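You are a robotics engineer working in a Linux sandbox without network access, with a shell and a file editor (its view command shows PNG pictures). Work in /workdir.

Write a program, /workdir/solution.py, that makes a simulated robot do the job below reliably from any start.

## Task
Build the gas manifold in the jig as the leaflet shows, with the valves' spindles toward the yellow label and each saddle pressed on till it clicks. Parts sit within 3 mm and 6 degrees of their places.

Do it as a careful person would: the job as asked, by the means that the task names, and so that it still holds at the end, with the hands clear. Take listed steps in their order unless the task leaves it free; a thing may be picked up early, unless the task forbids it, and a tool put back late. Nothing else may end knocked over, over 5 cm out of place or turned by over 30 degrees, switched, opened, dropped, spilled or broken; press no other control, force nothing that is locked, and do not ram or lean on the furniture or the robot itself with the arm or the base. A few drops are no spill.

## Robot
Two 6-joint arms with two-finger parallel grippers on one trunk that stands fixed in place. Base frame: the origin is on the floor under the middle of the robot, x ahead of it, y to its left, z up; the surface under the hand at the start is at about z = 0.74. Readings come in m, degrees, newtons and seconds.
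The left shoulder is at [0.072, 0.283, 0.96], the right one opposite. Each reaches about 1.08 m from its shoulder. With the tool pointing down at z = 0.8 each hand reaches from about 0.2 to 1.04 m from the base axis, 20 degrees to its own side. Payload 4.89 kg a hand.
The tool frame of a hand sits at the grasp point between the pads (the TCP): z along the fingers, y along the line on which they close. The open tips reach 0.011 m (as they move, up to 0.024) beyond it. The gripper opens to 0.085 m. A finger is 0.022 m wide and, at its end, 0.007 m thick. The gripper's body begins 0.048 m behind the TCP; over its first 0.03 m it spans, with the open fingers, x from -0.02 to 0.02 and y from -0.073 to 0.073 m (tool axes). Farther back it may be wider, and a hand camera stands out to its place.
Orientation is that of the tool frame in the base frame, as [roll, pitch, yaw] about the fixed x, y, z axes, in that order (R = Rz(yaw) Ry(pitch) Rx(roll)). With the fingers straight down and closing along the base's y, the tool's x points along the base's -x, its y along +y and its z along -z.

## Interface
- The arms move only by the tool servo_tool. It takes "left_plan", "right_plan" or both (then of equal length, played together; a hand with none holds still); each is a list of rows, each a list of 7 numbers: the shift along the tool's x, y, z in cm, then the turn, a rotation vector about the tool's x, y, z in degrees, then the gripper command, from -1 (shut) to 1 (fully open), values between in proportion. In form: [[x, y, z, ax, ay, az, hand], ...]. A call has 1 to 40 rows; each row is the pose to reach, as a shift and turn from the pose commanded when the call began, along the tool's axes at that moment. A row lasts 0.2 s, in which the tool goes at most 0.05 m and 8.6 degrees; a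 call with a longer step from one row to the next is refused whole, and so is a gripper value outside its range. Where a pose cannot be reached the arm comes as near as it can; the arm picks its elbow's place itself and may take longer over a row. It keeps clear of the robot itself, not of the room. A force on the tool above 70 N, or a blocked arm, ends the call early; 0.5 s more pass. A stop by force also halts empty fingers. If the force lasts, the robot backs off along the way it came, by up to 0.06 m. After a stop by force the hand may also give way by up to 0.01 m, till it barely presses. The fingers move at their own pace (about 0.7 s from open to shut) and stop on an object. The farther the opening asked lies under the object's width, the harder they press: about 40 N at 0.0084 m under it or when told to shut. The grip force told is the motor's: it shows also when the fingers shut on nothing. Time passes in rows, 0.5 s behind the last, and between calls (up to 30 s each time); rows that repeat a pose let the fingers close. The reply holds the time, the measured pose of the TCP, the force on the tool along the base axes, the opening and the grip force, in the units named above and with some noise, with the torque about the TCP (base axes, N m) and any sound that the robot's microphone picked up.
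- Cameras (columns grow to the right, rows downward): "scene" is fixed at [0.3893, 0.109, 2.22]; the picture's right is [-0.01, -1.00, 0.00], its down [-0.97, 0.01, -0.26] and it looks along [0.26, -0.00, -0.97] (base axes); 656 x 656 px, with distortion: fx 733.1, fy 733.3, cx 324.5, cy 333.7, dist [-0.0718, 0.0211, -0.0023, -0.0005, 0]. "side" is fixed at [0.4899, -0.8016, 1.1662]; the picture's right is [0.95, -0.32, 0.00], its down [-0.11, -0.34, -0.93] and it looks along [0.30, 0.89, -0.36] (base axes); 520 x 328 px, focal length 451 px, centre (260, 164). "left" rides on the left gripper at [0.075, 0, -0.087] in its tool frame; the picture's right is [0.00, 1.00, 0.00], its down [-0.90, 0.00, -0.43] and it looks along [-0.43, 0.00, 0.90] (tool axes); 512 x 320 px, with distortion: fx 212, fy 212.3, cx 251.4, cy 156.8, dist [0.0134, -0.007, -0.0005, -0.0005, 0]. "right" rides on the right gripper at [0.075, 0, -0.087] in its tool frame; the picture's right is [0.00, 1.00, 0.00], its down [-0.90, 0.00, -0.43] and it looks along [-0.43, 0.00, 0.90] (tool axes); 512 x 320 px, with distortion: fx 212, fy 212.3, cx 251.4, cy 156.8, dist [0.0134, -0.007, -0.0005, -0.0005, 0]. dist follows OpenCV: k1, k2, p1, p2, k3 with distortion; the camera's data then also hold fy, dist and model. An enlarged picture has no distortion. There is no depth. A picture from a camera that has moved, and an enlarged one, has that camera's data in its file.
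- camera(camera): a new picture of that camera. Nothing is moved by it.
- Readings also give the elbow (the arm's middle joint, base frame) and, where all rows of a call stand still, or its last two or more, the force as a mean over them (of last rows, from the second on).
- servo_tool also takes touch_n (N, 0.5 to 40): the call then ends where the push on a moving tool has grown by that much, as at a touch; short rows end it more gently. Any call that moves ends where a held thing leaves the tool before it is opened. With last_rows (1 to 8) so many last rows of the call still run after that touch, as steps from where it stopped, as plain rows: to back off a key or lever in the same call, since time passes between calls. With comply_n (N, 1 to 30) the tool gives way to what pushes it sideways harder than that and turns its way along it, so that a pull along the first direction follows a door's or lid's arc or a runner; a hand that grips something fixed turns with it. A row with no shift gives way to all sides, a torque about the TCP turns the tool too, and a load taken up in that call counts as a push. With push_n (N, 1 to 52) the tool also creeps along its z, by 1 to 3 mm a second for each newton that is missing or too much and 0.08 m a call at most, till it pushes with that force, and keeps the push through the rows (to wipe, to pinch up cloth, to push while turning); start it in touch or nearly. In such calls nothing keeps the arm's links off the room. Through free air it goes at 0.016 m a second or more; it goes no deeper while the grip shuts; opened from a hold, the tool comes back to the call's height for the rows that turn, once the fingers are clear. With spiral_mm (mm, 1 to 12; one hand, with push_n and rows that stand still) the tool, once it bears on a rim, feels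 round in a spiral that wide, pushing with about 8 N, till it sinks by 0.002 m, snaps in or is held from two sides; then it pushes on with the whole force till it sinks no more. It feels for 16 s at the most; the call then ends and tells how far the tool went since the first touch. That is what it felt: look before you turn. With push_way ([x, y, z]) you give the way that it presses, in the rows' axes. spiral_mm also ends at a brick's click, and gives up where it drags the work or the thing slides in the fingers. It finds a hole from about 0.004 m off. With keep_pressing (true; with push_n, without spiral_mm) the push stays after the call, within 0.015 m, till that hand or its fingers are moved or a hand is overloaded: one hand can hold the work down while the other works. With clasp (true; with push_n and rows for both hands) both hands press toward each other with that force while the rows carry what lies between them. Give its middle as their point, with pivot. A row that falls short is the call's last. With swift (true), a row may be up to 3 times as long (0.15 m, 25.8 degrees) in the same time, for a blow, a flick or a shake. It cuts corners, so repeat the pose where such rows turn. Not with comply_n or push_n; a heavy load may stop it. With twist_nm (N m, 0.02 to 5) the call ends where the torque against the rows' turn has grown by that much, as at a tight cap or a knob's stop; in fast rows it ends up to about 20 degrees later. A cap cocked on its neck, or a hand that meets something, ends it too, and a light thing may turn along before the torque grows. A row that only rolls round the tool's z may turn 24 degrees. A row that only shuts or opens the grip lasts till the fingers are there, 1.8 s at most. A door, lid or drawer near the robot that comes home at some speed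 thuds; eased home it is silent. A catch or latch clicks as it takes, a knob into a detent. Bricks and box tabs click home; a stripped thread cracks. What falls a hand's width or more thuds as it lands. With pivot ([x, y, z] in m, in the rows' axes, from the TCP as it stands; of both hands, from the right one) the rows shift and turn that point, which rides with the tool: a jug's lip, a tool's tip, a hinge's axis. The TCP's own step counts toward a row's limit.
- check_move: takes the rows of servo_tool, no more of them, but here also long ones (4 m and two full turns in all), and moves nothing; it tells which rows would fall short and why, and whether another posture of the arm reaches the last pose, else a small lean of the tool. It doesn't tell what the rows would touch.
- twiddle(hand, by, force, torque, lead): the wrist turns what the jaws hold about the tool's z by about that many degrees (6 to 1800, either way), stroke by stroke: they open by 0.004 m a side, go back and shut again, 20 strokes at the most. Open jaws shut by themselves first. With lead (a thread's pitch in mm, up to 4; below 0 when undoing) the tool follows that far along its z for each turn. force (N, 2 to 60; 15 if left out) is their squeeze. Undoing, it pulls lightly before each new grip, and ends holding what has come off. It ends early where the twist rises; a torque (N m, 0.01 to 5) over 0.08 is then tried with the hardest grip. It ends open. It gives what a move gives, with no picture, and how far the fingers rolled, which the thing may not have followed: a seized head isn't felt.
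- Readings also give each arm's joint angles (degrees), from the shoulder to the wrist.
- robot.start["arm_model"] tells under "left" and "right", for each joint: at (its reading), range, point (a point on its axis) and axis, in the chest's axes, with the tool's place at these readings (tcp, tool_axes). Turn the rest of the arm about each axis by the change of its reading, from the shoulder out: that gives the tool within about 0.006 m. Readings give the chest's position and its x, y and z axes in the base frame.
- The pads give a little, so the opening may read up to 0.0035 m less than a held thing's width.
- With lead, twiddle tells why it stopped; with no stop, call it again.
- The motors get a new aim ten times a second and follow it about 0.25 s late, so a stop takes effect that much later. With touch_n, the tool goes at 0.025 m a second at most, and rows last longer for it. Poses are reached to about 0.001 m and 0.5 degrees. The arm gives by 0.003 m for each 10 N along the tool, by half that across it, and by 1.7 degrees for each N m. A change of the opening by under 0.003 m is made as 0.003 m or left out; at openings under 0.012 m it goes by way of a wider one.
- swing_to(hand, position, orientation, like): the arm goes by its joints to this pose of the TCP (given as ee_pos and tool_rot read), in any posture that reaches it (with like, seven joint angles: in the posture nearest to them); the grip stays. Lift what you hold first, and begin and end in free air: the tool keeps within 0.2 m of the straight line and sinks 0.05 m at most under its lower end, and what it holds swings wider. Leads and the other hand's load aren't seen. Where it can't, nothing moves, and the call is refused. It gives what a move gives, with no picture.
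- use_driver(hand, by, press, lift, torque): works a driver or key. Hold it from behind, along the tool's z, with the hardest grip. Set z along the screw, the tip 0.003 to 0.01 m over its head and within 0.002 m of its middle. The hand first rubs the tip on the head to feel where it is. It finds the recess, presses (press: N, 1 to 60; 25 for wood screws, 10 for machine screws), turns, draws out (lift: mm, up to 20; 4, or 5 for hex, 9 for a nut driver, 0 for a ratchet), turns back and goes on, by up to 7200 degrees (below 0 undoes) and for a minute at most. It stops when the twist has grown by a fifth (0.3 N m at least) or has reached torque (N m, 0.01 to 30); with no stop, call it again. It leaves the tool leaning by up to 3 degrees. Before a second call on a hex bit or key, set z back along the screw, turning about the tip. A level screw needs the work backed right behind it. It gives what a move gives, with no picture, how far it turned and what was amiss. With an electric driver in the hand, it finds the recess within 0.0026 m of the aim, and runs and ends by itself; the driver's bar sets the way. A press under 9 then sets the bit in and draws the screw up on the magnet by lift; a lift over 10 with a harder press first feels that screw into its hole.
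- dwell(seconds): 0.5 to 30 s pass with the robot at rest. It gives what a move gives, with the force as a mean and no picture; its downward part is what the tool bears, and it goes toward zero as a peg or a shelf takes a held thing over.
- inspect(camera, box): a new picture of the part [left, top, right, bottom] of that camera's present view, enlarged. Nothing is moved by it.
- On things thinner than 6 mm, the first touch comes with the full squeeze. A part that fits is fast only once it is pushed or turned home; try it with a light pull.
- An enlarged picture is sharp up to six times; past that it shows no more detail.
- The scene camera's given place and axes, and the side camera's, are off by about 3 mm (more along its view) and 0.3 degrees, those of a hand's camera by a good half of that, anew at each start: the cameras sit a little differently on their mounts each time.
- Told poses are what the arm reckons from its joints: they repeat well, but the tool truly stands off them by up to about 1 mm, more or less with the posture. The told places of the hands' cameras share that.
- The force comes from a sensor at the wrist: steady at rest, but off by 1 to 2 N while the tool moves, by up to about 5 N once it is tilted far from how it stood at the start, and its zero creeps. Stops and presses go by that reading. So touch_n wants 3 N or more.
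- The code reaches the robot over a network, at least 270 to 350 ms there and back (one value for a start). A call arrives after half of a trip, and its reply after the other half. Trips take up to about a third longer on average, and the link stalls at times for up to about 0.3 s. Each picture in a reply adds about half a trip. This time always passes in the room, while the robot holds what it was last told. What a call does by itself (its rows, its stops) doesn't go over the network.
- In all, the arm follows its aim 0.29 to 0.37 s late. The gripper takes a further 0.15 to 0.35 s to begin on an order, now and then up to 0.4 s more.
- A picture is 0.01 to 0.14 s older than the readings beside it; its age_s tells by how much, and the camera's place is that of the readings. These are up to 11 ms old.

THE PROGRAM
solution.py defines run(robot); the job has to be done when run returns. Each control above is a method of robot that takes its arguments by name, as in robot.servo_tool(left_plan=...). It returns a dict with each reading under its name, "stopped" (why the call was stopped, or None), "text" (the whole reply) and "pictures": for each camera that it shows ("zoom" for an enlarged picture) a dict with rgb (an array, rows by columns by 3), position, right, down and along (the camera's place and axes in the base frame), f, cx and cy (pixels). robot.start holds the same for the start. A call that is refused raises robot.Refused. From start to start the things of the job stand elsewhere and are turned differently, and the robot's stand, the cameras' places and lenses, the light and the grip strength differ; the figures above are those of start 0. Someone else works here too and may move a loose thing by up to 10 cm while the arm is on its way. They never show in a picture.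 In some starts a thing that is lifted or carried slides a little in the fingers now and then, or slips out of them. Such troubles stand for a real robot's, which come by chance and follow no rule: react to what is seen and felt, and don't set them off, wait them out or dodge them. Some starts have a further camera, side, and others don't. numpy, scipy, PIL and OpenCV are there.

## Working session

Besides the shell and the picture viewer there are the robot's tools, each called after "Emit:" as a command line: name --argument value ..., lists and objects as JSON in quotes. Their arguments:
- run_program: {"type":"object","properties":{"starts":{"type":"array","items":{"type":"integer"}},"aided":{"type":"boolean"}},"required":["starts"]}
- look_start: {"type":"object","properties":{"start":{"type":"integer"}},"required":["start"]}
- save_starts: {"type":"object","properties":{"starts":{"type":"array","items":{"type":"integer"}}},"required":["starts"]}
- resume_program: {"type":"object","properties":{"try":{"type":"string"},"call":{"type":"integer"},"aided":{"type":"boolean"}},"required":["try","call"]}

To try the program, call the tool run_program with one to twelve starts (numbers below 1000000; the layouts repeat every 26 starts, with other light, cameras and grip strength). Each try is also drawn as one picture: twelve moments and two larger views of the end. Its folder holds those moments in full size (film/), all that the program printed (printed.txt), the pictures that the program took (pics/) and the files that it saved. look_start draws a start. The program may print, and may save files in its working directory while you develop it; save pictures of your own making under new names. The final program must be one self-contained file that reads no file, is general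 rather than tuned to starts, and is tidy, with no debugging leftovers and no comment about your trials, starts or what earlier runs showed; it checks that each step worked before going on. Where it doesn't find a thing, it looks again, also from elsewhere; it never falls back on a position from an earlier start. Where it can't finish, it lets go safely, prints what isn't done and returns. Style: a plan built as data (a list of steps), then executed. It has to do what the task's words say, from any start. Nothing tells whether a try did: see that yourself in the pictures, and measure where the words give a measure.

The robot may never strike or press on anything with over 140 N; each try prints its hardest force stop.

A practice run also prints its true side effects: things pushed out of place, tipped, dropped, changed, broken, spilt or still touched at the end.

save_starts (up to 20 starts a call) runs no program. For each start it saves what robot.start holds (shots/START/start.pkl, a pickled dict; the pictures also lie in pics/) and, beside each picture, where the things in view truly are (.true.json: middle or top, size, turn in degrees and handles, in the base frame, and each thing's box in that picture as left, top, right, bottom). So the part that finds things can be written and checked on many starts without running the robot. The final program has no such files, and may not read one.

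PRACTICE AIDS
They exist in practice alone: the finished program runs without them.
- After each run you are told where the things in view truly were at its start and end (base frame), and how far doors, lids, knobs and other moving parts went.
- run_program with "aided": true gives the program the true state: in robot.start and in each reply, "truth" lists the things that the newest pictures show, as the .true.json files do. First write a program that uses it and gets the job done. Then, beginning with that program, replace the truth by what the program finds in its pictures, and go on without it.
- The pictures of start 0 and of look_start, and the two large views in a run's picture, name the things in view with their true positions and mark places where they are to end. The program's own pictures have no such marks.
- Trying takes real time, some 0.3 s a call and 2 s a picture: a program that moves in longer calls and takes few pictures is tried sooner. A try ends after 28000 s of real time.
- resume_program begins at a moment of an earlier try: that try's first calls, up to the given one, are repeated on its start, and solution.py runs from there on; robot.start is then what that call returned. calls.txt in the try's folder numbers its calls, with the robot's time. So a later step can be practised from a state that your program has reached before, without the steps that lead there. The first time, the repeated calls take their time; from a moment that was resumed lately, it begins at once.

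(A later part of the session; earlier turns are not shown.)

```bash
cd /workdir && cat dev/src/90_work*
```

```text
# ---------------------------------------------------------------- the work

# Fit a part. seat: its pose in the jig. base: what it is lined up with. push: the most force to lower
# it with. The rest are heights over the seat: entry, where it may begin to meet things; guided,
# under which it can only go home; drop, where it is let go.
Place = namedtuple("Place", "name kind seat base push entry guided drop")
# Move the parts that the pipe would shut in further off.
Clear = namedtuple("Clear", "name kind seat")
# Press a part that has been placed down to its seat, till it clicks.
Press = namedtuple("Press", "name kind seat")

PLAN = [
    *(Place(f"valve {n} in its nest", VALVE_KIND, shift(x, 0, 16), JIG_KIND, 4, 8, 6, 0)
      for n, x in enumerate(NESTS, 1)),
    *(Place(f"seal {n} on its spigot", SEAL_KIND, shift(x, 0, 42), VALVE_KIND, 4, 10, 7, 4)
      for n, x in enumerate(NESTS, 1)),
    Clear("saddles out of the pipe's way", SADDLE_KIND, shift(NESTS[0], 0, 37.5)),
    Place("pipe on the valves", PIPE_KIND, PIPE_SEAT, JIG_KIND, 10, 24, 3.5, 0),
    *(step for n, x in enumerate(NESTS, 1) for step in (
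        Place(f"saddle {n} over its valve", SADDLE_KIND, shift(x, 0, 37.5), JIG_KIND, 4, 26, 2.3, 0),
        Press(f"saddle {n} pressed till it clicks", SADDLE_KIND, shift(x, 0, 35.8)))),
]
ATTEMPTS = 12
SEEN, GLIMPSED = 0.66, 0.5
STANDING = (8, 8, 1.0, 0.3, 0.3, 6)
FIXED = (5, 5, 0.5, 0.01, 0.01, 0.3)
FREE = (3, 3, 2, 4, 4, 4)
LOOKOUTS = [(LEFT, 700, 470), (LEFT, 960, 470), (LEFT, 860, 50),
            (RIGHT, 700, 0), (RIGHT, 700, -380), (RIGHT, 960, -380)]
YAWS = np.array([turn(z=yaw) @ DOWN for yaw in range(0, 360, 30)])


def nearest_twin(thing, pose):
    """Of the poses that look like this one, the nearest to the thing's."""
    return min(pose @ np.array(thing.kind.twins), key=lambda twin: apart(twin, thing.pose)[1])


def focus(thing, grip):
    """The point of a part that matters for a grip, and how much round it is looked at."""
    return apply(grip, 15 * UP) if thing.shape.radius > 60 else thing.shape.middle, min(thing.shape.radius, 150)


def on_tips(lean):
    """The tool, leaning about its y, with the foremost line of its shut fingers' rounded tips on the origin."""
    return shift(z=-4) @ turn(y=lean) @ shift(7 * np.sign(lean), 0, 4 - tip_depth(0))


def cube(point, half):
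    return point + half * np.concatenate([np.eye(3), -np.eye(3)])


class Worker:
    def __init__(self, robot):
        self.link, self.bench = Link(robot), Bench()
        self.arms = {LEFT: Arm(self.link, "left", LEFT), RIGHT: Arm(self.link, "right", RIGHT)}
        self.busy = self.arms[LEFT]
        self.shunned, self.finished = [], set()
        self.stale = True

    # ---- getting about

    def travel(self, arm, pose, opening=None, load=None, grip=None):
        if pose is not arm.parking:
            self.park(self.arms[-arm.side])
            self.busy = arm
        points = apply(inv(grip), load.shape.skin(4)) if load else np.zeros((0, 3))
        width = max(arm.width, opening or 0)
        arm.go(Relief(self.bench, load).path(arm.side, arm.pose, pose, width, points), opening)

    def park(self, *arms):
        for arm in arms or self.arms.values():
            if apart(arm.pose, arm.parking)[0] > 30:
                self.travel(arm, arm.parking)

    def withdraw(self, arm):
        """Opens the fingers and takes the hand up off the part."""
        arm.grip(arm.width + GAP)
        arm.move(HOVER * way_in(arm.pose))

    def step_back(self, arm):
        """Takes the hand up and aside, for a second view that the fingers don't hide."""
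        back, inward = (unit(way * [1, 1, 0]) for way in (-arm.pose[:3, 0], shoulder(arm.side) - arm.pose[:3, 3]))
        offsets = [30 * UP + 55 * unit(way) for way in (back + 0.3 * inward, back + inward, inward)]
        tools = np.array([shift(*offset) @ arm.pose for offset in offsets])
        costs = Relief(self.bench).tool_costs(tools, np.full(3, arm.width))[SIDES.index(arm.side)]
        arm.move(offsets[np.argmin(costs + [0, 1, 2])] if costs.min() < np.inf else 20 * UP)

    def handiest(self, tools, opening, tolls=0):
        """The arm and the one of these tool poses that are best to go to."""
        costs = Relief(self.bench).tool_costs(tools, np.full(len(tools), opening)) + tolls
        costs[SIDES.index(-self.busy.side)] += 1.5
        costs += [apart(self.busy.pose, tool)[1] / 200 for tool in tools]
        if costs.min() == np.inf:
            raise Trouble("neither hand can get to the place")
        row, index = np.unravel_index(costs.argmin(), costs.shape)
        return self.arms[SIDES[row]], tools[index]

    # ---- finding things

    def survey(self, step):
        """Looks over the bench, and from close by wherever a missing part of the step's kind may be."""
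        bench, kind, last = self.bench, step.kind, self.busy.pose[:3, 3]
        self.park()
        bench.forget_loose()
        view, content = self.link.scene_view()
        bench.survey(view, content)
        KEEP('survey', view, None, bench.things, content=content)
        for lookout in LOOKOUTS:
            if not bench.jig:
                self.look_out(*lookout)
        if not bench.jig:
            raise Trouble("no jig was found")
        if self.left()[0] is not step:
            raise Trouble("a part has come off its seat")
        needed = sum(isinstance(other, Place) and other.kind is kind for other in PLAN)
        examined = []
        for point in self.hiding_places(step, last):
            if len(bench.all(kind)) >= needed:
                break
            known = examined + [thing.middle for thing in bench.loose(kind)]
            if kind is not PIPE_KIND and all(np.linalg.norm((point - other)[:2]) > 30 for other in known):
                examined.append(point)
                self.examine(kind, point)
        if not bench.loose(kind):
            raise Trouble(f"no {kind.name} was found")
        self.stale = False

    def hiding_places(self, step, last):
        """Where a missing part may be. The jig, where it would be in the way, is always searched,
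        the rest only as long as there is no other part to go on with."""
        bench = self.bench

        def spots():
            ranked = sorted(bench.spots, key=lambda spot: np.linalg.norm(spot.point - last) / 1000 - spot.score)
            return [spot.point for spot in ranked if step.kind in spot.kinds]

        yield from filter(bench.on_jig, spots())
        yield apply(bench.jig.pose @ step.seat, step.kind.shape.middle)
        along_jig = [apply(bench.jig.pose, np.array([x, 0, 25])) for x in range(-150, 226, 75)]
        for lookout in (None, *LOOKOUTS):
            if lookout and not bench.loose(step.kind):
                self.look_out(*lookout)
            for point in spots() + sorted(along_jig, key=lambda point: np.linalg.norm(point - last)):
                if not bench.loose(step.kind):
                    yield point

    def look_out(self, side, x, y):
        """Surveys the bench round a place from above it."""
        arm, point = self.arms[side], np.array([x, y, BENCH_Z])
        heading = np.degrees(np.arctan2(*(point - shoulder(side))[1::-1]))
        self.travel(arm, shift(*point + 340 * UP) @ turn(z=heading) @ shift(x=-70) @ DOWN, WIDEST)
        picture = arm.look(section(2, BENCH_Z, rect(160, 230, point[:2])))
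        self.bench.survey(*top_view([picture], [picture.silhouette(picture.hand, 8)]))
        KEEP('lookout', picture, None, self.bench.things)

    def look_around(self, point):
        """Pictures of a place from three sides, or from those that a hand can get to."""
        sighting = turn(y=13) @ shift(-27, 0, -125)
        pictures = []
        for side in (80, 180, 280):
            lines = [frame(self.bench.jig.pose[:3, :3], point) @ turn(z=side) @ turn(y=lean) for lean in (32, 16, 0)]
            tools = np.concatenate([line @ YAWS @ sighting for line in lines])
            try:
                arm, tool = self.handiest(tools, WIDEST, np.repeat([0, 3, 6], len(YAWS)))
                self.travel(arm, tool, WIDEST)
                pictures.append(arm.look(cube(point, 62)))
            except Trouble:
                continue
        return pictures

    def examine(self, kind, point):
        """Notes the part of this kind that lies at or near a point, however it lies."""
        for _ in range(2):
            pictures, near = self.look_around(point), self.bench.near(point, 100)
            stray = stray_point(pictures, kind, point, near) if len(pictures) > 1 else None
            if stray is None:
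                KEEP("examine", pictures, None, near, point=point, kind=kind.name)
                return
            if np.linalg.norm(stray - point) < 25:
                break
            point = stray
        fit = recognise(pictures, kind, stray, near)
        LOG(" examine", kind.name, stray.round(), len(pictures), round(fit.share, 2), round(fit.evidence), fit.pose is not None and (apply(fit.pose, kind.shape.middle).round(1).tolist(), fit.pose[2, :3].round(2).tolist()))
        KEEP("examine", pictures, fit.pose is not None and Placed(kind.shape, fit.pose), near, point=point, kind=kind.name)
        if fit.share > SEEN and fit.evidence > 8 * kind.shape.radius:
            self.bench.add_examined(Thing(kind, fit.pose))

    # ---- looking closely

    def close_look(self, arm, thing, about, size, slack, satisfies=lambda pose: True):
        """Finds a thing, by what shows of it round one of its points, and notes where it is.
        Unless the first look satisfies, there is a second one from elsewhere."""
        point = apply(thing.pose, about)
        radius = (4 if thing.kind is JIG_KIND else 8) if thing.seen_close else 16
        turns = (0, -7, 7) if thing.shape.radius < 60 and thing.kind.yaw_step < 360 and not thing.built else (0,)
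        poses = [turned_about(thing.pose, point, angle * UP) @ shift(x) for angle in turns for x in thing.kind.slides]
        near = self.bench.near(point, size + 20, but=thing)
        pictures, fits = [], []
        for again in (False, True):
            if again:
                self.step_back(arm)
            pictures.append(arm.look(cube(point, size + radius)))
            fits.append(fit := locate(pictures[-1], thing.kind, poses, radius, slack, near, about=about, tries=3))
            if again:
                joint = [refine(pictures, thing.shape, pose, slack, thing.kind.grain, near, about=about)
                         for _, _, pose in fits]
                fit = best([fit, *(judge(pictures, thing.shape, pose, near) for pose in joint)])
            LOG(" look", thing.kind.name, round(fit.share, 2), (apply(fit.pose, about) - point).round(1), rotation_of(fit.pose @ inv(thing.pose)).round(1))
            KEEP("look", pictures[-1], Placed(thing.shape, fit.pose), near, prior=thing.pose, about=about)
            if fit.share > SEEN and (again or satisfies(fit.pose)):
                self.bench.correct(thing, fit.pose, about)
                return fit.pose
        self.bench.doubts.append(point)
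        raise Trouble(f"the {thing.kind.name} isn't where it was")

    def look_in_hand(self, arm, thing, leg):
        """The grip as it is now, should the part have slid in the fingers."""
        tool, grip = arm.pose, leg.grip
        pose, pinch = tool @ inv(grip), apply(tool, (tip_depth(arm.width) - 6) * UP)
        picture = arm.look(apply(pose, around(thing.shape, 8)))
        slack = (2.5, 0.4, 2.5, 0.7, thing.kind.wobble, 0.7)
        poses = [turned_about(pose @ shift(x), pinch, k * thing.kind.wobble * tool[:3, 1])
                 for k in range(-4, 5) for x in thing.kind.slides]
        fit = locate(picture, thing.kind, poses, 8, slack, axes=tool[:3, :3], normal=picture.pose[:3, 2],
                     about=apply(inv(pose), pinch), tries=6)
        LOG(" hand", round(fit.share, 2), (apply(inv(tool) @ fit.pose @ inv(pose), pinch) - apply(inv(tool), pinch)).round(1), rotation_of(inv(tool) @ fit.pose @ grip).round(1), round(arm.width, 1))
        KEEP("hand", picture, Placed(thing.shape, fit.pose), [], prior=pose, tool=tool)
        if fit.share < GLIMPSED or not arm.holds(leg.width):
            raise Trouble(f"the {thing.kind.name} isn't in the fingers as it should be")
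        thing.pose = fit.pose
        return inv(fit.pose) @ tool

    def line_up(self, arm, leg, step):
        """The part's seat, from a look at what it goes into."""
        jig = self.bench.jig
        if step.base is JIG_KIND:
            about = apply(step.seat @ leg.twin @ leg.grip, 20 * UP)
            return self.close_look(arm, jig, about, 160 if step.kind.shape.radius > 60 else 80, FIXED) @ step.seat
        valve = self.built_at(step.base, step.seat)
        before = valve.pose
        spigot = apply(self.close_look(arm, valve, 26 * UP, 28, STANDING), 26 * UP)
        valve.pose = before
        return frame(jig.pose[:3, :3], spigot)

    def built_at(self, kind, seat):
        return min(self.bench.all(kind), key=lambda thing: apart(thing.pose, self.bench.jig.pose @ seat)[0])

    def is_seated(self, arm, thing, seat, grip):
        """Looks whether the part lies on its seat."""
        points = thing.shape.skin(5)
        points = points[np.linalg.norm(points, axis=1) < 130]

        def home(pose):
            squares = ((apply(pose, points) - apply(seat, points)) ** 2).mean(0)
            return squares[:2].sum() < 2.4 ** 2 and squares[2] < 2.8 ** 2

        return home(self.close_look(arm, thing, *focus(thing, grip), FREE, home))

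    # ---- moving a part

    def take(self, arm, thing, leg):
        """Grips the part; False if it lies otherwise than the leg assumed."""
        about, size = focus(thing, leg.grip)
        known = thing.seen_close
        seen = self.close_look(arm, thing, about, size, STANDING)
        distance, angle = apart(seen, leg.start, about)
        if distance > (4 if known else 10) or angle > 7:
            return False
        tool = seen @ leg.grip
        way = way_in(tool)
        arm.go(straight(arm.pose, shift(*(HOVER - 8) * way) @ tool))
        if arm.creep(shift(*12 * way) @ tool, tool, 6):
            if apart(arm.pose, tool)[0] > 2.5:
                raise Trouble(f"the hand met something on its way to the {thing.kind.name}")
            arm.move(1.5 * way)
        arm.grip(leg.width - thing.kind.squeeze)
        LOG(" shut", round(arm.width, 1), self.link.readings[arm.name + "_grasp_force"], (inv(tool) @ arm.pose)[:3, 3].round(1))
        if not arm.holds(leg.width):
            raise Trouble(f"the fingers didn't shut on the {thing.kind.name} as they should")
        return True

    def lift(self, arm, thing):
        if arm.play([shift(z=rise) @ arm.pose for rise in range(3, 16, 3)], touch=9):
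            raise Trouble(f"the {thing.kind.name} is caught on something")

    def lower(self, arm, tool, entry, push=4):
        """Lowers the tool to a pose, or till it bears on something; returns the height left."""
        arm.go(straight(arm.pose, shift(z=HOVER - 8) @ tool))
        touched = arm.creep(shift(z=entry + 3) @ tool, shift(z=-1.5) @ tool, push)
        LOG(" lowered", touched, (arm.pose - tool)[:3, 3].round(1), self.link.readings[arm.name + "_force"])
        return (arm.pose - tool)[2, 3]

    def fit(self, arm, thing, leg, step):
        """Lowers the held part onto its seat, and returns its pose there."""
        for _ in range(3):
            grip = self.look_in_hand(arm, thing, leg)
            end = self.line_up(arm, leg, step) @ leg.twin
            left = self.lower(arm, shift(z=step.drop) @ end @ grip, step.entry - step.drop, step.push)
            if left + step.drop < step.guided:
                return end
            self.lift(arm, thing)
            arm.go(straight(arm.pose, shift(z=HOVER) @ end @ grip))
        raise Trouble(f"the {thing.kind.name} wouldn't go into its place")

    def carry(self, planner, leg, step):
        """Does one leg. Returns whether the part is now on its seat."""
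        arm, thing = self.arms[leg.side], planner.thing
        self.travel(arm, shift(*HOVER * way_in(leg.start @ leg.grip)) @ leg.start @ leg.grip, leg.width + GAP)
        thing.pose = leg.start
        if self.bench.at_seat(step, thing):
            if self.is_seated(arm, thing, nearest_twin(thing, self.bench.jig.pose @ step.seat), leg.grip):
                return True
        if not self.take(arm, thing, leg):
            return False
        self.lift(arm, thing)
        end = shift(z=step.drop) @ self.bench.jig.pose @ step.seat @ leg.twin if leg.final else leg.end
        try:
            arm.move((HOVER - 15) * UP)
            self.travel(arm, shift(z=HOVER) @ end @ leg.grip, load=thing, grip=leg.grip)
            if leg.final:
                end = self.fit(arm, thing, leg, step)
            else:
                self.lower(arm, end @ self.look_in_hand(arm, thing, leg), 3)
        except Trouble:
            self.put_aside(arm, planner, leg)
            raise
        self.withdraw(arm)
        thing.pose, thing.seen_close = end, True
        return leg.final and self.is_seated(arm, thing, end, leg.grip)

    def put_aside(self, arm, planner, leg):
        """If the part is still in the fingers, feels it down onto the bench."""
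        self.link.call("dwell", seconds=1)
        LOG(" aside", arm.holds(leg.width), arm.width, arm.pose[:3, 3].round())
        if arm.holds(leg.width):
            stop = planner.set_down(leg)
            tool = (stop.end if stop else leg.start) @ leg.grip
            arm.move(max(0, BENCH_Z + 130 - arm.pose[2, 3]) * UP + UP)
            self.travel(arm, shift(z=HOVER) @ tool, load=planner.thing, grip=leg.grip)
            self.lower(arm, tool, 25)

    def nudge(self, thing):
        """Pushes a part that can't be gripped where it lies."""
        side, start, end = Nudger(self.bench, thing).stroke(self.shunned)
        LOG("NUDGE t", self.link.readings["time_s"], thing.kind.name, thing.middle.round(), "LR"[side < 0], start[:3, 2].round(1), (end - start)[:3, 3].round())
        arm, self.stale = self.arms[side], True
        self.shunned.append((side, start))
        self.travel(arm, shift(z=HOVER) @ start, 0)
        if not arm.creep(shift(z=25) @ start, start, 4) or apart(arm.pose, start)[0] < 2:
            start = shift(z=(arm.pose - start)[2, 3] + 0.3) @ start
            arm.creep(start, shift(*(end - start)[:2, 3]) @ start, 6)
            LOG(" pushed", (arm.pose - start)[:3, 3].round(1))
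            arm.go(straight(arm.pose, start))
        arm.move(HOVER * UP)

    # ---- the steps

    def advance(self, things, step, goal, direct=True):
        """Brings one of the parts a leg nearer to a goal in the jig. Returns whether it is there."""
        self.link.clicked = False
        plan = plan_leg(self.bench, things, self.bench.jig.pose @ goal, self.shunned, direct)
        if not plan:
            self.nudge(things[0])
            return False
        planner, leg = plan
        LOG("LEG t", self.link.readings["time_s"], step.name, "LR"[leg.side < 0], leg.start[:2, 3].round(), "w", leg.width, "c %.1f" % leg.cost, "tilt", np.degrees(np.arcsin([(leg.start @ leg.grip)[2, 0], (leg.end @ leg.grip)[2, 0]])).round(), "" if leg.final else leg.end[:2, 3].round())
        try:
            planner.thing.built = self.carry(planner, leg, step)
        except Trouble:
            self.shunned.append((leg.side, leg.start @ leg.grip))
            raise
        self.stale = not leg.steady
        if planner.thing.built:
            planner.thing.pose = self.bench.jig.pose @ step.seat
        return planner.thing.built

    def place(self, step):
        """Works on the part that is at the seat, else on one that lies on the jig, else on the handiest."""
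        if self.stale or not self.bench.loose(step.kind):
            self.survey(step)
        loose = self.bench.loose(step.kind)
        loose = ([thing for thing in loose if self.bench.at_seat(step, thing)]
                 or [thing for thing in loose if self.bench.on_jig(thing.middle)] or loose)
        return self.advance(loose, step, shift(z=step.drop) @ step.seat)

    def clear(self, step):
        """Moves one of the parts that lie near where the pipe will be. Returns whether there was none."""
        self.survey(step)
        near = [thing for thing in self.bench.loose(step.kind)
                if np.linalg.norm((self.bench.pipe_shadow() - thing.middle)[:, :2], axis=1).min() < 58]
        if near:
            self.advance(near, step, step.seat, direct=False)
        return not near

    def press(self, step):
        """Presses on the part with shut fingers, harder and harder. Returns whether it has clicked."""
        if not self.link.clicked:
            top = apply(self.bench.jig.pose @ step.seat, step.kind.shape.corners.max(0) * UP)
            leans = (0, -15, 15, -30, 30)
            tools = np.concatenate([frame(self.bench.jig.pose[:3, :3], top) @ YAWS[::3] @ on_tips(lean) for lean in leans])
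            arm, above = self.handiest(shift(z=6) @ tools, 0, np.repeat(np.abs(leans) / 10, 4))
            self.travel(arm, shift(z=HOVER - 6) @ above, 0)
            if self.lower(arm, shift(z=-6) @ above, 6) > 5:
                raise Trouble(f"the {step.kind.name} stands too high")
            for force in (22, 30, 38):
                if not self.link.clicked:
                    depths = np.linspace(0, 4 + force / 2, 16)[1:]
                    arm.play([shift(z=-depth) @ arm.pose for depth in depths] + [arm.pose] * 2, touch=force)
                    LOG(" press", force, (arm.pose - above)[2, 3].round(1) + 6, np.degrees(np.arcsin(above[2, 0])).round())
            arm.move(HOVER * UP)
        return self.link.clicked

    def left(self):
        """The steps that aren't done, or are undone again."""
        def is_done(step):
            if isinstance(step, Place):
                return any(thing.built and self.bench.at_seat(step, thing) for thing in self.bench.all(step.kind))
            return step.name in self.finished

        return [step for step in PLAN if not is_done(step)]

    def build(self):
        """Works at the first step that is left, till there is none; raises a trouble that it can't get past."""
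        actions = {Place: self.place, Clear: self.clear, Press: self.press}
        attempts, troubles = Counter(), {}
        while steps := self.left():
            step = steps[0]
            attempts[step.name] += 1
            if attempts[step.name] > ATTEMPTS:
                raise troubles.get(step.name, Trouble("the part wouldn't go home"))
            try:
                if actions[type(step)](step):
                    self.finished.add(step.name)
            except Trouble as trouble:
                LOG("TROUBLE", f"{step.name}: {trouble}")
                troubles[step.name], self.stale = trouble, True
                with suppress(Trouble):
                    self.free_hands()

    def free_hands(self):
        for arm in self.arms.values():
            if arm.pose[2, 3] < BENCH_Z + 150:
                self.withdraw(arm)

    def start(self):
        self.park()
        for arm in self.arms.values():
            arm.calibrate()


def run(robot):
    worker = Worker(robot)
    try:
        worker.start()
        worker.build()
    except Trouble as trouble:
        print(f"Stopped: {trouble}. Not done: {', '.join(step.name for step in worker.left())}.")
    with suppress(Trouble):
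        worker.free_hands()
        worker.park()
```

```bash
cd /workdir && cat dev/src/50_bench* dev/src/60_reach* dev/src/80_arm*
```

```text
# ---------------------------------------------------------------- the bench

TOP_GRAIN = 0.8
BEYOND_REACH = 80
FOUND, SURE = 0.45, 0.62
LYING = (10, 10, 0.02, 0.02, 0.02, 10)
GRID = (BENCH_AREA[1] - BENCH_AREA[0]).astype(int)


def top_view(tiles, masks=None):
    """Pictures from one place, joined into one that looks straight down; and where it has content."""
    eye = tiles[0].eye
    size = (GRID[::-1] / TOP_GRAIN).astype(int)
    view = Picture(np.zeros((*size[::-1], 3)), frame([[0, -1, 0], [-1, 0, 0], [0, 0, -1]], eye),
                   (eye[2] - BENCH_Z) / TOP_GRAIN, (BENCH_AREA[1] - eye[:2])[::-1] / TOP_GRAIN)
    weights = np.zeros(size[::-1], np.float32)
    for tile, mask in zip(tiles, masks or [False] * len(tiles)):
        quad = np.float32([(0.4, 0.4), (0.6, 0.4), (0.6, 0.6), (0.4, 0.6)] * tile.size)
        warp = cv2.getPerspectiveTransform(quad, np.float32(view.project(eye + tile.rays(quad) * 500)))
        content = np.pad(np.ones(tile.size[::-1], np.uint8) & ~np.asarray(mask), 1)
        weight = cv2.warpPerspective(cv2.distanceTransform(content, cv2.DIST_L2, 3)[1:-1, 1:-1] ** 2, warp, size)
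        view.rgb += weight[..., None] * cv2.warpPerspective(tile.rgb, warp, size, borderMode=cv2.BORDER_REPLICATE)
        weights += weight
    view.rgb /= np.maximum(weights, 1e-3)[..., None]
    return view, weights > 9


def peaks_of(mask, scale, least):
    """The pixels where a mask is densest, densest first, no two within about twice the scale."""
    shrink = max(1, int(scale / TOP_GRAIN / 4))
    small = cv2.resize(np.float32(mask), None, fx=1 / shrink, fy=1 / shrink, interpolation=cv2.INTER_AREA)
    sigma = scale / TOP_GRAIN / shrink
    density = cv2.GaussianBlur(small, (0, 0), sigma)
    while density.max() * 2 * np.pi * scale ** 2 > least:
        peak = cv2.minMaxLoc(density)[3]
        yield (np.array(peak) + 0.5) * shrink - 0.5
        cv2.circle(density, peak, int(2.5 * sigma), 0, -1)


def to_grid(mask):
    """A top view's mask as a map over the bench, indexed by x and y in mm."""
    return cv2.resize(np.uint8(mask[::-1, ::-1]), tuple(GRID[::-1]), interpolation=cv2.INTER_NEAREST) > 0


def cells(points):
    index = np.clip((points[..., :2] - BENCH_AREA[0] + 0.5).astype(np.int32), 0, GRID - 1)
    return index[..., 0], index[..., 1]


Spot = namedtuple("Spot", "score point kinds")


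class Bench:
    """What lies on the bench, as far as it has been seen. Spots are patches that couldn't be
    told from afar; doubts are places where what seemed to lie there did not."""

    def __init__(self):
        self.things, self.spots, self.doubts = [], [], []
        self.top = np.zeros(GRID, bool)
        self.bare = np.zeros(GRID, bool)
        self.clutter = np.zeros(GRID, bool)

    def all(self, *kinds):
        return [thing for thing in self.things if thing.kind in kinds]

    def loose(self, kind):
        return [thing for thing in self.all(kind) if not thing.built]

    @property
    def jig(self):
        return next(iter(self.all(JIG_KIND)), None)

    def near(self, point, distance, but=None):
        return [thing for thing in self.things if thing is not but
                and np.linalg.norm(thing.middle - point) < distance + thing.shape.radius]

    def on_jig(self, point):
        return self.jig and (abs(apply(inv(self.jig.pose), point)[:2]) < JIG.corners.max(0)[:2] + 8).all()

    def pipe_shadow(self, margin=0):
        """Points on the bench under the place where the pipe goes, and a margin round them."""
        line = np.linspace(PIPE.corners.min(0), PIPE.corners.max(0), 90) * [1, 0, 0]
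        return apply(self.jig.pose, (line[:, None] + section(2, 0, circle(margin))).reshape(-1, 3))

    def at_seat(self, step, thing):
        """Whether a thing lies on or close by the step's seat."""
        return np.linalg.norm(thing.middle - apply(self.jig.pose @ step.seat, thing.shape.middle)) < 10

    def add_examined(self, thing):
        """Adds a thing that was taken for clutter from afar."""
        thing.seen_close = True
        self.things.append(thing)
        _, labels, stats, centres = cv2.connectedComponentsWithStats(np.uint8(self.clutter))
        distances = np.linalg.norm(centres[:, ::-1] + BENCH_AREA[0] - thing.middle[:2], axis=1)
        self.clutter &= ~((stats[:, cv2.CC_STAT_AREA] < 4000) & (distances < 70))[labels]

    def correct(self, thing, pose, about):
        """Notes a pose seen from close by. What is built follows the jig, and what was only
        surveyed shares the survey's error."""
        offset = apply(pose, about) - apply(thing.pose, about)
        for other in self.things:
            if thing.kind is JIG_KIND and other.built:
                other.pose = pose @ inv(thing.pose) @ other.pose
            elif not (thing.seen_close or other.seen_close or other is thing) and np.linalg.norm(offset) < 12:
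                other.pose = shift(*offset[:2]) @ other.pose
        thing.pose, thing.seen_close = pose, True

    def forget_loose(self):
        self.things = [thing for thing in self.things if thing.built or thing.kind in (JIG_KIND, LEAFLET_KIND)]
        self.spots = []
        self.bare[:] = self.clutter[:] = False

    def survey(self, view, content):
        """Adds the things that a top view shows, and notes where the bench is bare or cluttered."""
        if self.jig:
            fit = locate(view, JIG_KIND, [self.jig.pose], 20, LYING, self.near(self.jig.middle, 0, self.jig))
            if fit.share > 0.7 and fit.evidence > 200:
                aligned = shift(*(self.jig.pose - fit.pose)[:2, 3]) @ view.pose
                view = Picture(view.rgb, aligned, view.focal, view.centre)
                self.check_built(view, content)
        colours = colour_maps(cv2.GaussianBlur(view.rgb, (0, 0), 0.7)) > 0.5
        green = cv2.morphologyEx(np.uint8(colours[GREEN] & content), cv2.MORPH_OPEN, disc(2))
        top = self.bench_top(green) & content
        odd = top & ~colours[GREEN]
        self.find_large(view, LEAFLET_KIND, odd & colours[PALE], 90, 10000, 50, range(-122, -57, 4))
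        sought = odd & ~view.silhouette(self.all(LEAFLET_KIND), 7)
        bulky = cv2.morphologyEx(np.uint8(sought), cv2.MORPH_OPEN, disc(28 / TOP_GRAIN))
        sought[:int(BEYOND_REACH / TOP_GRAIN)] = False
        for kind, *sizes in ((JIG_KIND, 100, 1500, 45), (BOARD_KIND, 40, 2500, 25), (PIPE_KIND, 120, 1500, 110)):
            mask = sought & colours[kind.colours].any(0) & ~view.silhouette(self.things, 4)
            self.find_large(view, kind, mask, *sizes)
        if self.jig and not self.all(PIPE_KIND):
            self.find_pipe_on_jig(view)
        bulky &= ~view.silhouette(self.things, 20)
        self.find_small(view, sought & (colours[RED] | (cv2.dilate(bulky, disc(10)) == 0)), colours)
        unknown = np.uint8(odd & ~view.silhouette(self.things, 6))
        self.top |= to_grid(top)
        self.bare |= to_grid(green > 0)
        self.clutter |= to_grid(cv2.morphologyEx(unknown, cv2.MORPH_OPEN, disc(2)) > 0)
        self.clutter &= ~self.bare

    def check_built(self, view, content):
        """Forgets built parts that no longer show on their seats, as long as nothing covers or holds them."""
        built = [thing for thing in self.things if thing.built]
        for thing in [thing for thing in built if thing.kind is PIPE_KIND] or built:
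            place = view.project(apply(thing.pose, thing.shape.corners))
            if (view.holds(place).all() and content[tuple(place.astype(int).T[::-1])].all()
                    and all(other.kind is not SADDLE_KIND for other in built)):
                near = self.near(thing.middle, 20, thing)
                pose = locate(view, thing.kind, [thing.pose], 2, (1, 1, 0.1, 0.1, 0.1, 0.5), near, tries=1).pose
                score = search(view, thing.shape, [pose], 0, thing.kind.grain, near)[0].score / thing.kind.plain
                LOG(' check', thing.kind.name, round(score, 2)) if score < 0.7 else 0
                if score < FOUND:
                    self.things.remove(thing)

    @staticmethod
    def bench_top(green):
        """The convex region round the large green patches."""
        _, labels, stats, _ = cv2.connectedComponentsWithStats(green)
        large = np.flatnonzero(stats[1:, cv2.CC_STAT_AREA] > 0.05 * green.sum()) + 1
        top = np.zeros_like(green)
        if len(large):
            cv2.fillConvexPoly(top, cv2.convexHull(cv2.findNonZero(np.uint8(np.isin(labels, large)))), 1)
        return cv2.erode(top, disc(4)) > 0

    def floor_at(self, view, pixel, things):
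        """The height of what a pixel shows: of one of the things, or else of the bench."""
        ray = view.rays(pixel[None])
        reach = view.cast(things, ray)[0][0]
        return BENCH_Z if np.isinf(reach) else view.eye[2] + reach * ray[0, 2]

    def match_at(self, view, kind, pixel, radius, rests, yaws=None, floor=BENCH_Z):
        """The best match of a kind that lies in one of these ways near a pixel."""
        poses = []
        for rest in rests:
            place = view.on_plane(pixel, (floor + apply(rest, kind.shape.middle)[2]) * UP)
            poses += [shift(*place[:2], floor) @ turn(z=yaw) @ rest for yaw in yaws or np.arange(0, 360, kind.yaw_step)]
        _, share, pose = locate(view, kind, poses, radius, LYING, tries=3)
        return Match(share * search(view, kind.shape, [pose], 0, kind.grain)[0].score / kind.plain, pose)

    def find_large(self, view, kind, mask, scale, least, radius, yaws=None):
        if self.all(kind):
            return
        found = Match(FOUND, None)
        for rests in filter(None, ([kind.usual], [rest for _, rest in kind.rests])):
            for pixel, _ in zip(peaks_of(mask, scale, least), range(4)):
                if found.score < SURE:
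                    found = max(found, self.match_at(view, kind, pixel, radius, rests, yaws), key=score_of)
        LOG(' big', kind.name, round(found.score, 2), found.pose is not None and found.pose[:2, 3].round())
        if found.pose is not None:
            self.things.append(Thing(kind, found.pose))

    def find_pipe_on_jig(self, view):
        seated = self.jig.pose @ PIPE_SEAT
        poses = [seated @ turn(z=yaw) @ shift(z=11) @ turn(x=roll) @ shift(z=-11)
                 for yaw in range(-20, 21, 2) for roll in range(0, 360, 45)]
        fit = locate(view, PIPE_KIND, poses, 60, (10, 10, 2, 20, 2, 5), axes=seated[:3, :3], tries=5)
        LOG(' pipe on jig', round(fit.share, 2), round(fit.evidence), (inv(seated) @ fit.pose)[:3, 3].round(), rotation_of(inv(seated) @ fit.pose).round())
        if fit.share > 0.8 and fit.evidence > 400:
            self.things.append(Thing(PIPE_KIND, fit.pose))

    def find_small(self, view, odd, colours):
        """Explains what is left, patch by patch, as seals, valves or saddles, or notes it as a spot."""
        left = ~view.silhouette(self.things, 4)
        for colour in (GOLD, RED):
            left |= colours[colour] & ~view.silhouette(self.things, 4, colour)
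        left &= odd
        for kinds, mask, radius in (([SEAL_KIND], colours[RED], 8), ([VALVE_KIND, SADDLE_KIND], ~colours[RED], 18)):
            for pixel in peaks_of(left & mask, 9, 25):
                u, v = np.round(pixel).astype(int)
                if (left & mask)[max(v - 16, 0):v + 17, max(u - 16, 0):u + 17].sum() * TOP_GRAIN ** 2 < 25:
                    continue
                floor = self.floor_at(view, pixel, self.things)
                point = view.on_plane(pixel, (floor + 8) * UP)
                (score, pose), kind = self.best_small(view, kinds, pixel, radius, floor)
                LOG(' small', kind.name, round(score, 2), pose[:3, 3].round())
                found = Thing(kind, pose)
                if score < FOUND or self.on_jig(point) or any(np.linalg.norm(point - at) < 40 for at in self.doubts):
                    self.spots.append(Spot(score, point, kinds))
                elif all(np.linalg.norm(found.middle - old.middle) > 14 for old in self.all(kind)):
                    self.things.append(found)
                    left &= ~view.silhouette([found], 4)

    def best_small(self, view, kinds, pixel, radius, floor):
        matches = [(self.match_at(view, kind, pixel, radius, [kind.usual], floor=floor), kind) for kind in kinds]
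        if max(match.score for match, _ in matches) < SURE:
            matches += [(self.match_at(view, kind, pixel, radius, [rest for _, rest in kind.rests], floor=floor), kind)
                        for kind in kinds]
        return max(matches, key=lambda pair: pair[0].score)


# ---------------------------------------------------------------- the arms' reach

SIDES = LEFT, RIGHT = 1, -1
UPPER_ARM, FOREARM, WRIST_ASIDE, WRIST, TOOL = 425.0, 392.0, 134.0, 100.0, 242.0
JOINT_LIMITS = np.array([(-160, 160), (-85, 105), (12, 155), (-55, 260), (25, 155), (-171, 171)])
DOWN = turn(y=180)


def shoulder(side):
    return np.array([60.0, 420.0 * side, 960.0])


def arm_plane(heading):
    """Level unit vectors along and across the plane in which an arm bends."""
    c, s = np.cos(heading), np.sin(heading)
    return np.stack([c, s, 0 * c], -1), np.stack([-s, c, 0 * c], -1)


def posture(side, tools):
    """For a stack of tool poses: the six joint angles (NaN out of reach) and points inside the arm."""
    x, z = tools[:, :3, 0], tools[:, :3, 2]
    wrist = tools[:, :3, 3] - TOOL * z - shoulder(side)
    with np.errstate(invalid="ignore"):
        heading = np.arctan2(wrist[:, 1], wrist[:, 0]) + side * np.arcsin(WRIST_ASIDE / np.hypot(*wrist.T[:2]))
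        along, across = arm_plane(heading)
        link = unit(np.cross(z, across))
        end = wrist - WRIST * link + side * WRIST_ASIDE * across
        bend = np.arccos(((end * end).sum(1) - UPPER_ARM ** 2 - FOREARM ** 2) / (2 * UPPER_ARM * FOREARM))
    lean = (np.arctan2((end * along).sum(1), end[:, 2])
            - np.arctan2(FOREARM * np.sin(bend), UPPER_ARM + FOREARM * np.cos(bend)))
    joints = np.degrees(np.stack([
        heading, lean, bend, lean + bend + np.arctan2(link[:, 2], (link * along).sum(1)),
        np.pi / 2 + side * np.arcsin(np.clip((z * across).sum(1), -1, 1)),
        np.arctan2((np.cross(x, link) * z).sum(1), -(link * x).sum(1))], 1))
    elbow = UPPER_ARM * (np.sin(lean)[:, None] * along + np.cos(lean)[:, None] * UP)
    points = [(elbow + end) / 2, (elbow + 3 * end) / 4, end, end - side * 70 * across, wrist - WRIST * link, wrist]
    return joints, np.nan_to_num(np.stack(points, 1)) + shoulder(side)


def tool_poses(side, joints):
    """The tool poses for a stack of joint angles."""
    heading, lean, bend, pitch, swing, roll = np.radians(joints).T[:, :, None]
    along, across = arm_plane(heading[:, 0])
    pitch, swing = pitch - lean - bend, side * (swing - np.pi / 2)
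    end = sum(length * (np.sin(angle) * along + np.cos(angle) * UP)
              for length, angle in ((UPPER_ARM, lean), (FOREARM, lean + bend)))
    link = np.cos(pitch) * along + np.sin(pitch) * UP
    z = np.cos(swing) * np.cross(across, link) + np.sin(swing) * across
    x = Rotation.from_rotvec(roll * z).apply(-link)
    origin = shoulder(side) + end + WRIST * link - side * WRIST_ASIDE * across + TOOL * z
    poses = np.tile(np.eye(4), (len(joints), 1, 1))
    poses[:, :3] = np.stack([x, np.cross(z, x), z, origin], 2)
    return poses


def joint_room(joints):
    """How far the nearest joint is from its limit; negative out of reach."""
    return np.nan_to_num(np.minimum(joints - JOINT_LIMITS[:, 0], JOINT_LIMITS[:, 1] - joints).min(1), nan=-1)


def in_rows(poses_at):
    """The fewest even samples of a path that a row can each go."""
    count = 1
    while True:
        poses = poses_at(np.linspace(0, 1, count + 1)[:, None])
        steps = inv(poses[:-1]) @ poses[1:]
        excess = max(np.linalg.norm(steps[:, :3, 3], axis=1).max() / 46,
                     np.degrees(Rotation.from_matrix(steps[:, :3, :3]).magnitude()).max() / 8.2)
        if excess <= 1:
            return list(poses[1:])
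        count = max(count + 1, int(count * excess))


def straight(start, end):
    """Rows along a straight line."""
    rotation = rotation_of(end @ inv(start))
    return in_rows(lambda shares: np.array([
        shift(*share * (end - start)[:3, 3]) @ turned_about(start, start[:3, 3], share * rotation)
        for share in shares]))


def swing(side, start, end):
    """Rows along which the joints turn evenly."""
    joints = posture(side, np.array([start, end]))[0]
    return in_rows(lambda shares: tool_poses(side, joints[0] + shares * (joints[1] - joints[0])))


# ---------------------------------------------------------------- the robot

ROWS_PER_CALL = 20
WIDEST = 85.2


class Link:
    """The robot, with its latest readings and whether it has heard a click."""

    def __init__(self, robot):
        self.robot, self.readings, self.clicked = robot, robot.start, False

    def call(self, control, **arguments):
        try:
            reply = getattr(self.robot, control)(**arguments)
        except self.robot.Refused as refusal:
            raise Trouble(f"{control} was refused: {refusal}") from refusal
        heard = [line for line in reply.get("text", "").splitlines() if line.startswith("heard")]
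        self.clicked |= any("snap" in line or "click" in line for line in heard)
        LOG("  !!", heard, str(reply.get("stopped"))[:110]) if heard or reply.get("stopped") and "as was asked" not in reply["stopped"] else 0
        if "left_ee_pos" in reply:
            self.readings = reply
        return reply

    def enlarge(self, camera, plain, points):
        """The camera's data and picture of the part of its view where the points are; None if they are outside."""
        pixels = plain.project(points)
        low, high = np.clip([pixels.min(0), pixels.max(0)], 0, plain.size)
        if (high - low).min() < 4:
            return None
        half = plain.size / 2 * np.clip(((high - low) / plain.size).max(), 1 / 6, 1)
        middle = np.clip((low + high) / 2, half, plain.size - half)
        box = np.round([*middle - half, *middle + half]).astype(int).tolist()
        return self.call("inspect", camera=camera, box=box)["pictures"]["zoom"]

    def scene_view(self):
        plain = Picture.from_reply(self.robot.start["pictures"]["scene"])
        (x0, y0), (x1, y1) = BENCH_AREA
        half = (x1 - x0) / 4 + 15, (y1 - y0) / 6 + 15
        tiles = [self.enlarge("scene", plain, section(2, BENCH_Z + 10, rect(*half, (x, y))))
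                 for x in np.linspace(x0, x1, 5)[1::2] for y in np.linspace(y0, y1, 7)[1::2]]
        return top_view([Picture.from_reply(tile) for tile in tiles if tile])


class Arm:
    def __init__(self, link, name, side):
        self.link, self.name, self.side = link, name, side
        self.opening = WIDEST
        self.plain = Picture.from_reply(link.robot.start["pictures"][name])
        self.mount = inv(self.pose) @ self.plain.pose
        self.parking = shift(360, 580 * side, 970) @ turn(z=25 * side) @ DOWN

    @property
    def pose(self):
        readings = self.link.readings
        axes = Rotation.from_euler("xyz", readings[self.name + "_tool_rot"], degrees=True).as_matrix()
        return frame(axes, np.array(readings[self.name + "_ee_pos"]) * 1000)

    @property
    def width(self):
        return self.link.readings[self.name + "_gripper_width"] * 1000

    def holds(self, width):
        return -4.5 < self.width - width < 3

    def play(self, poses, opening=None, touch=None):
        """Goes through the poses, a row each. Returns whether a touch ended it; any other stop is trouble."""
        self.opening = self.opening if opening is None else min(max(opening, 0), WIDEST)
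        options = {"touch_n": touch} if touch else {}
        base = self.pose
        for first in range(0, len(poses), ROWS_PER_CALL):
            steps = inv(base) @ np.array(poses[first:first + ROWS_PER_CALL])
            rows = [[*step[:3, 3] / 10, *rotation_of(step), 2 * self.opening / WIDEST - 1] for step in steps]
            stopped = self.link.call("servo_tool", **{self.name + "_plan": np.round(rows, 4).tolist()}, **options)["stopped"]
            if stopped and touch and "as was asked" in stopped:
                return True
            if stopped:
                raise Trouble(stopped)
            base = base @ steps[-1]
        return False

    def grip(self, opening):
        self.play([self.pose] * 2, opening)

    def go(self, rows, opening=None):
        """Plays rows through free air and checks that the tool got there."""
        self.play([*rows, rows[-1]], opening)
        distance, angle = apart(self.pose, rows[-1])
        if distance > 8 or angle > 3:
            raise Trouble(f"the {self.name} arm fell short by {distance:.0f} mm and {angle:.0f} degrees")

    def move(self, offset):
        self.go(straight(self.pose, shift(*offset) @ self.pose))

    def creep(self, start, end, touch):
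        """Goes to the start, then slowly on to the end, unless it touches something first."""
        shares = np.linspace(0, 1, int(apart(start, end)[0] / 2.5) + 2)[1:]
        rows = [shift(*share * (end - start)[:3, 3]) @ start for share in shares]
        return self.play(straight(self.pose, start) + rows, touch=touch)

    def look(self, points):
        """An enlarged picture of the points from the hand's camera."""
        camera = self.pose @ self.mount
        data = self.link.enlarge(self.name, Picture(self.plain.rgb, camera, self.plain.focal, self.plain.centre), points)
        if data is None:
            raise Trouble("the hand's camera doesn't see the place")
        picture = Picture.from_reply(data, frame(Picture.from_reply(data).pose[:3, :3], camera[:3, 3]))
        picture.hand = [Placed(shape(round(self.width)), self.pose) for shape in (fingers, hand_body)]
        return picture

    def calibrate(self):
        """Finds where the camera sits on the hand, from a picture of the pads."""
        for opening in (55, 40, 70):
            self.grip(opening)
            tool, shape = self.pose, pads(self.width)
            picture = self.look(apply(tool, around(shape, 8)))
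            axes, picture.hand = picture.pose[:3, :3], []
            poses = [shift(*depth * axes[:, 2]) @ tool for depth in range(-11, 12, 2)]
            seen = search(picture, shape, poses, 5, 0.4, normal=axes[:, 2])[0].pose
            seen = refine([picture], shape, seen, (3, 3, 5, 0.01, 0.01, 0.01), 0.4, axes=axes, swell=0.01)
            score = search(picture, shape, [seen], 0, 0.4)[0].score
            LOG("calib", self.name, (inv(tool) @ seen)[:3, 3].round(2), round(score, 2))
            if score > 0.3:
                self.mount = shift(*-(inv(tool) @ seen)[:3, 3]) @ self.mount
                return


def around(shape, margin):
    """The corners of a box round the shape."""
    low, high = shape.corners.min(0) - margin, shape.corners.max(0) + margin
    return np.array([np.where(pick, low, high) for pick in np.ndindex(2, 2, 2)])
```

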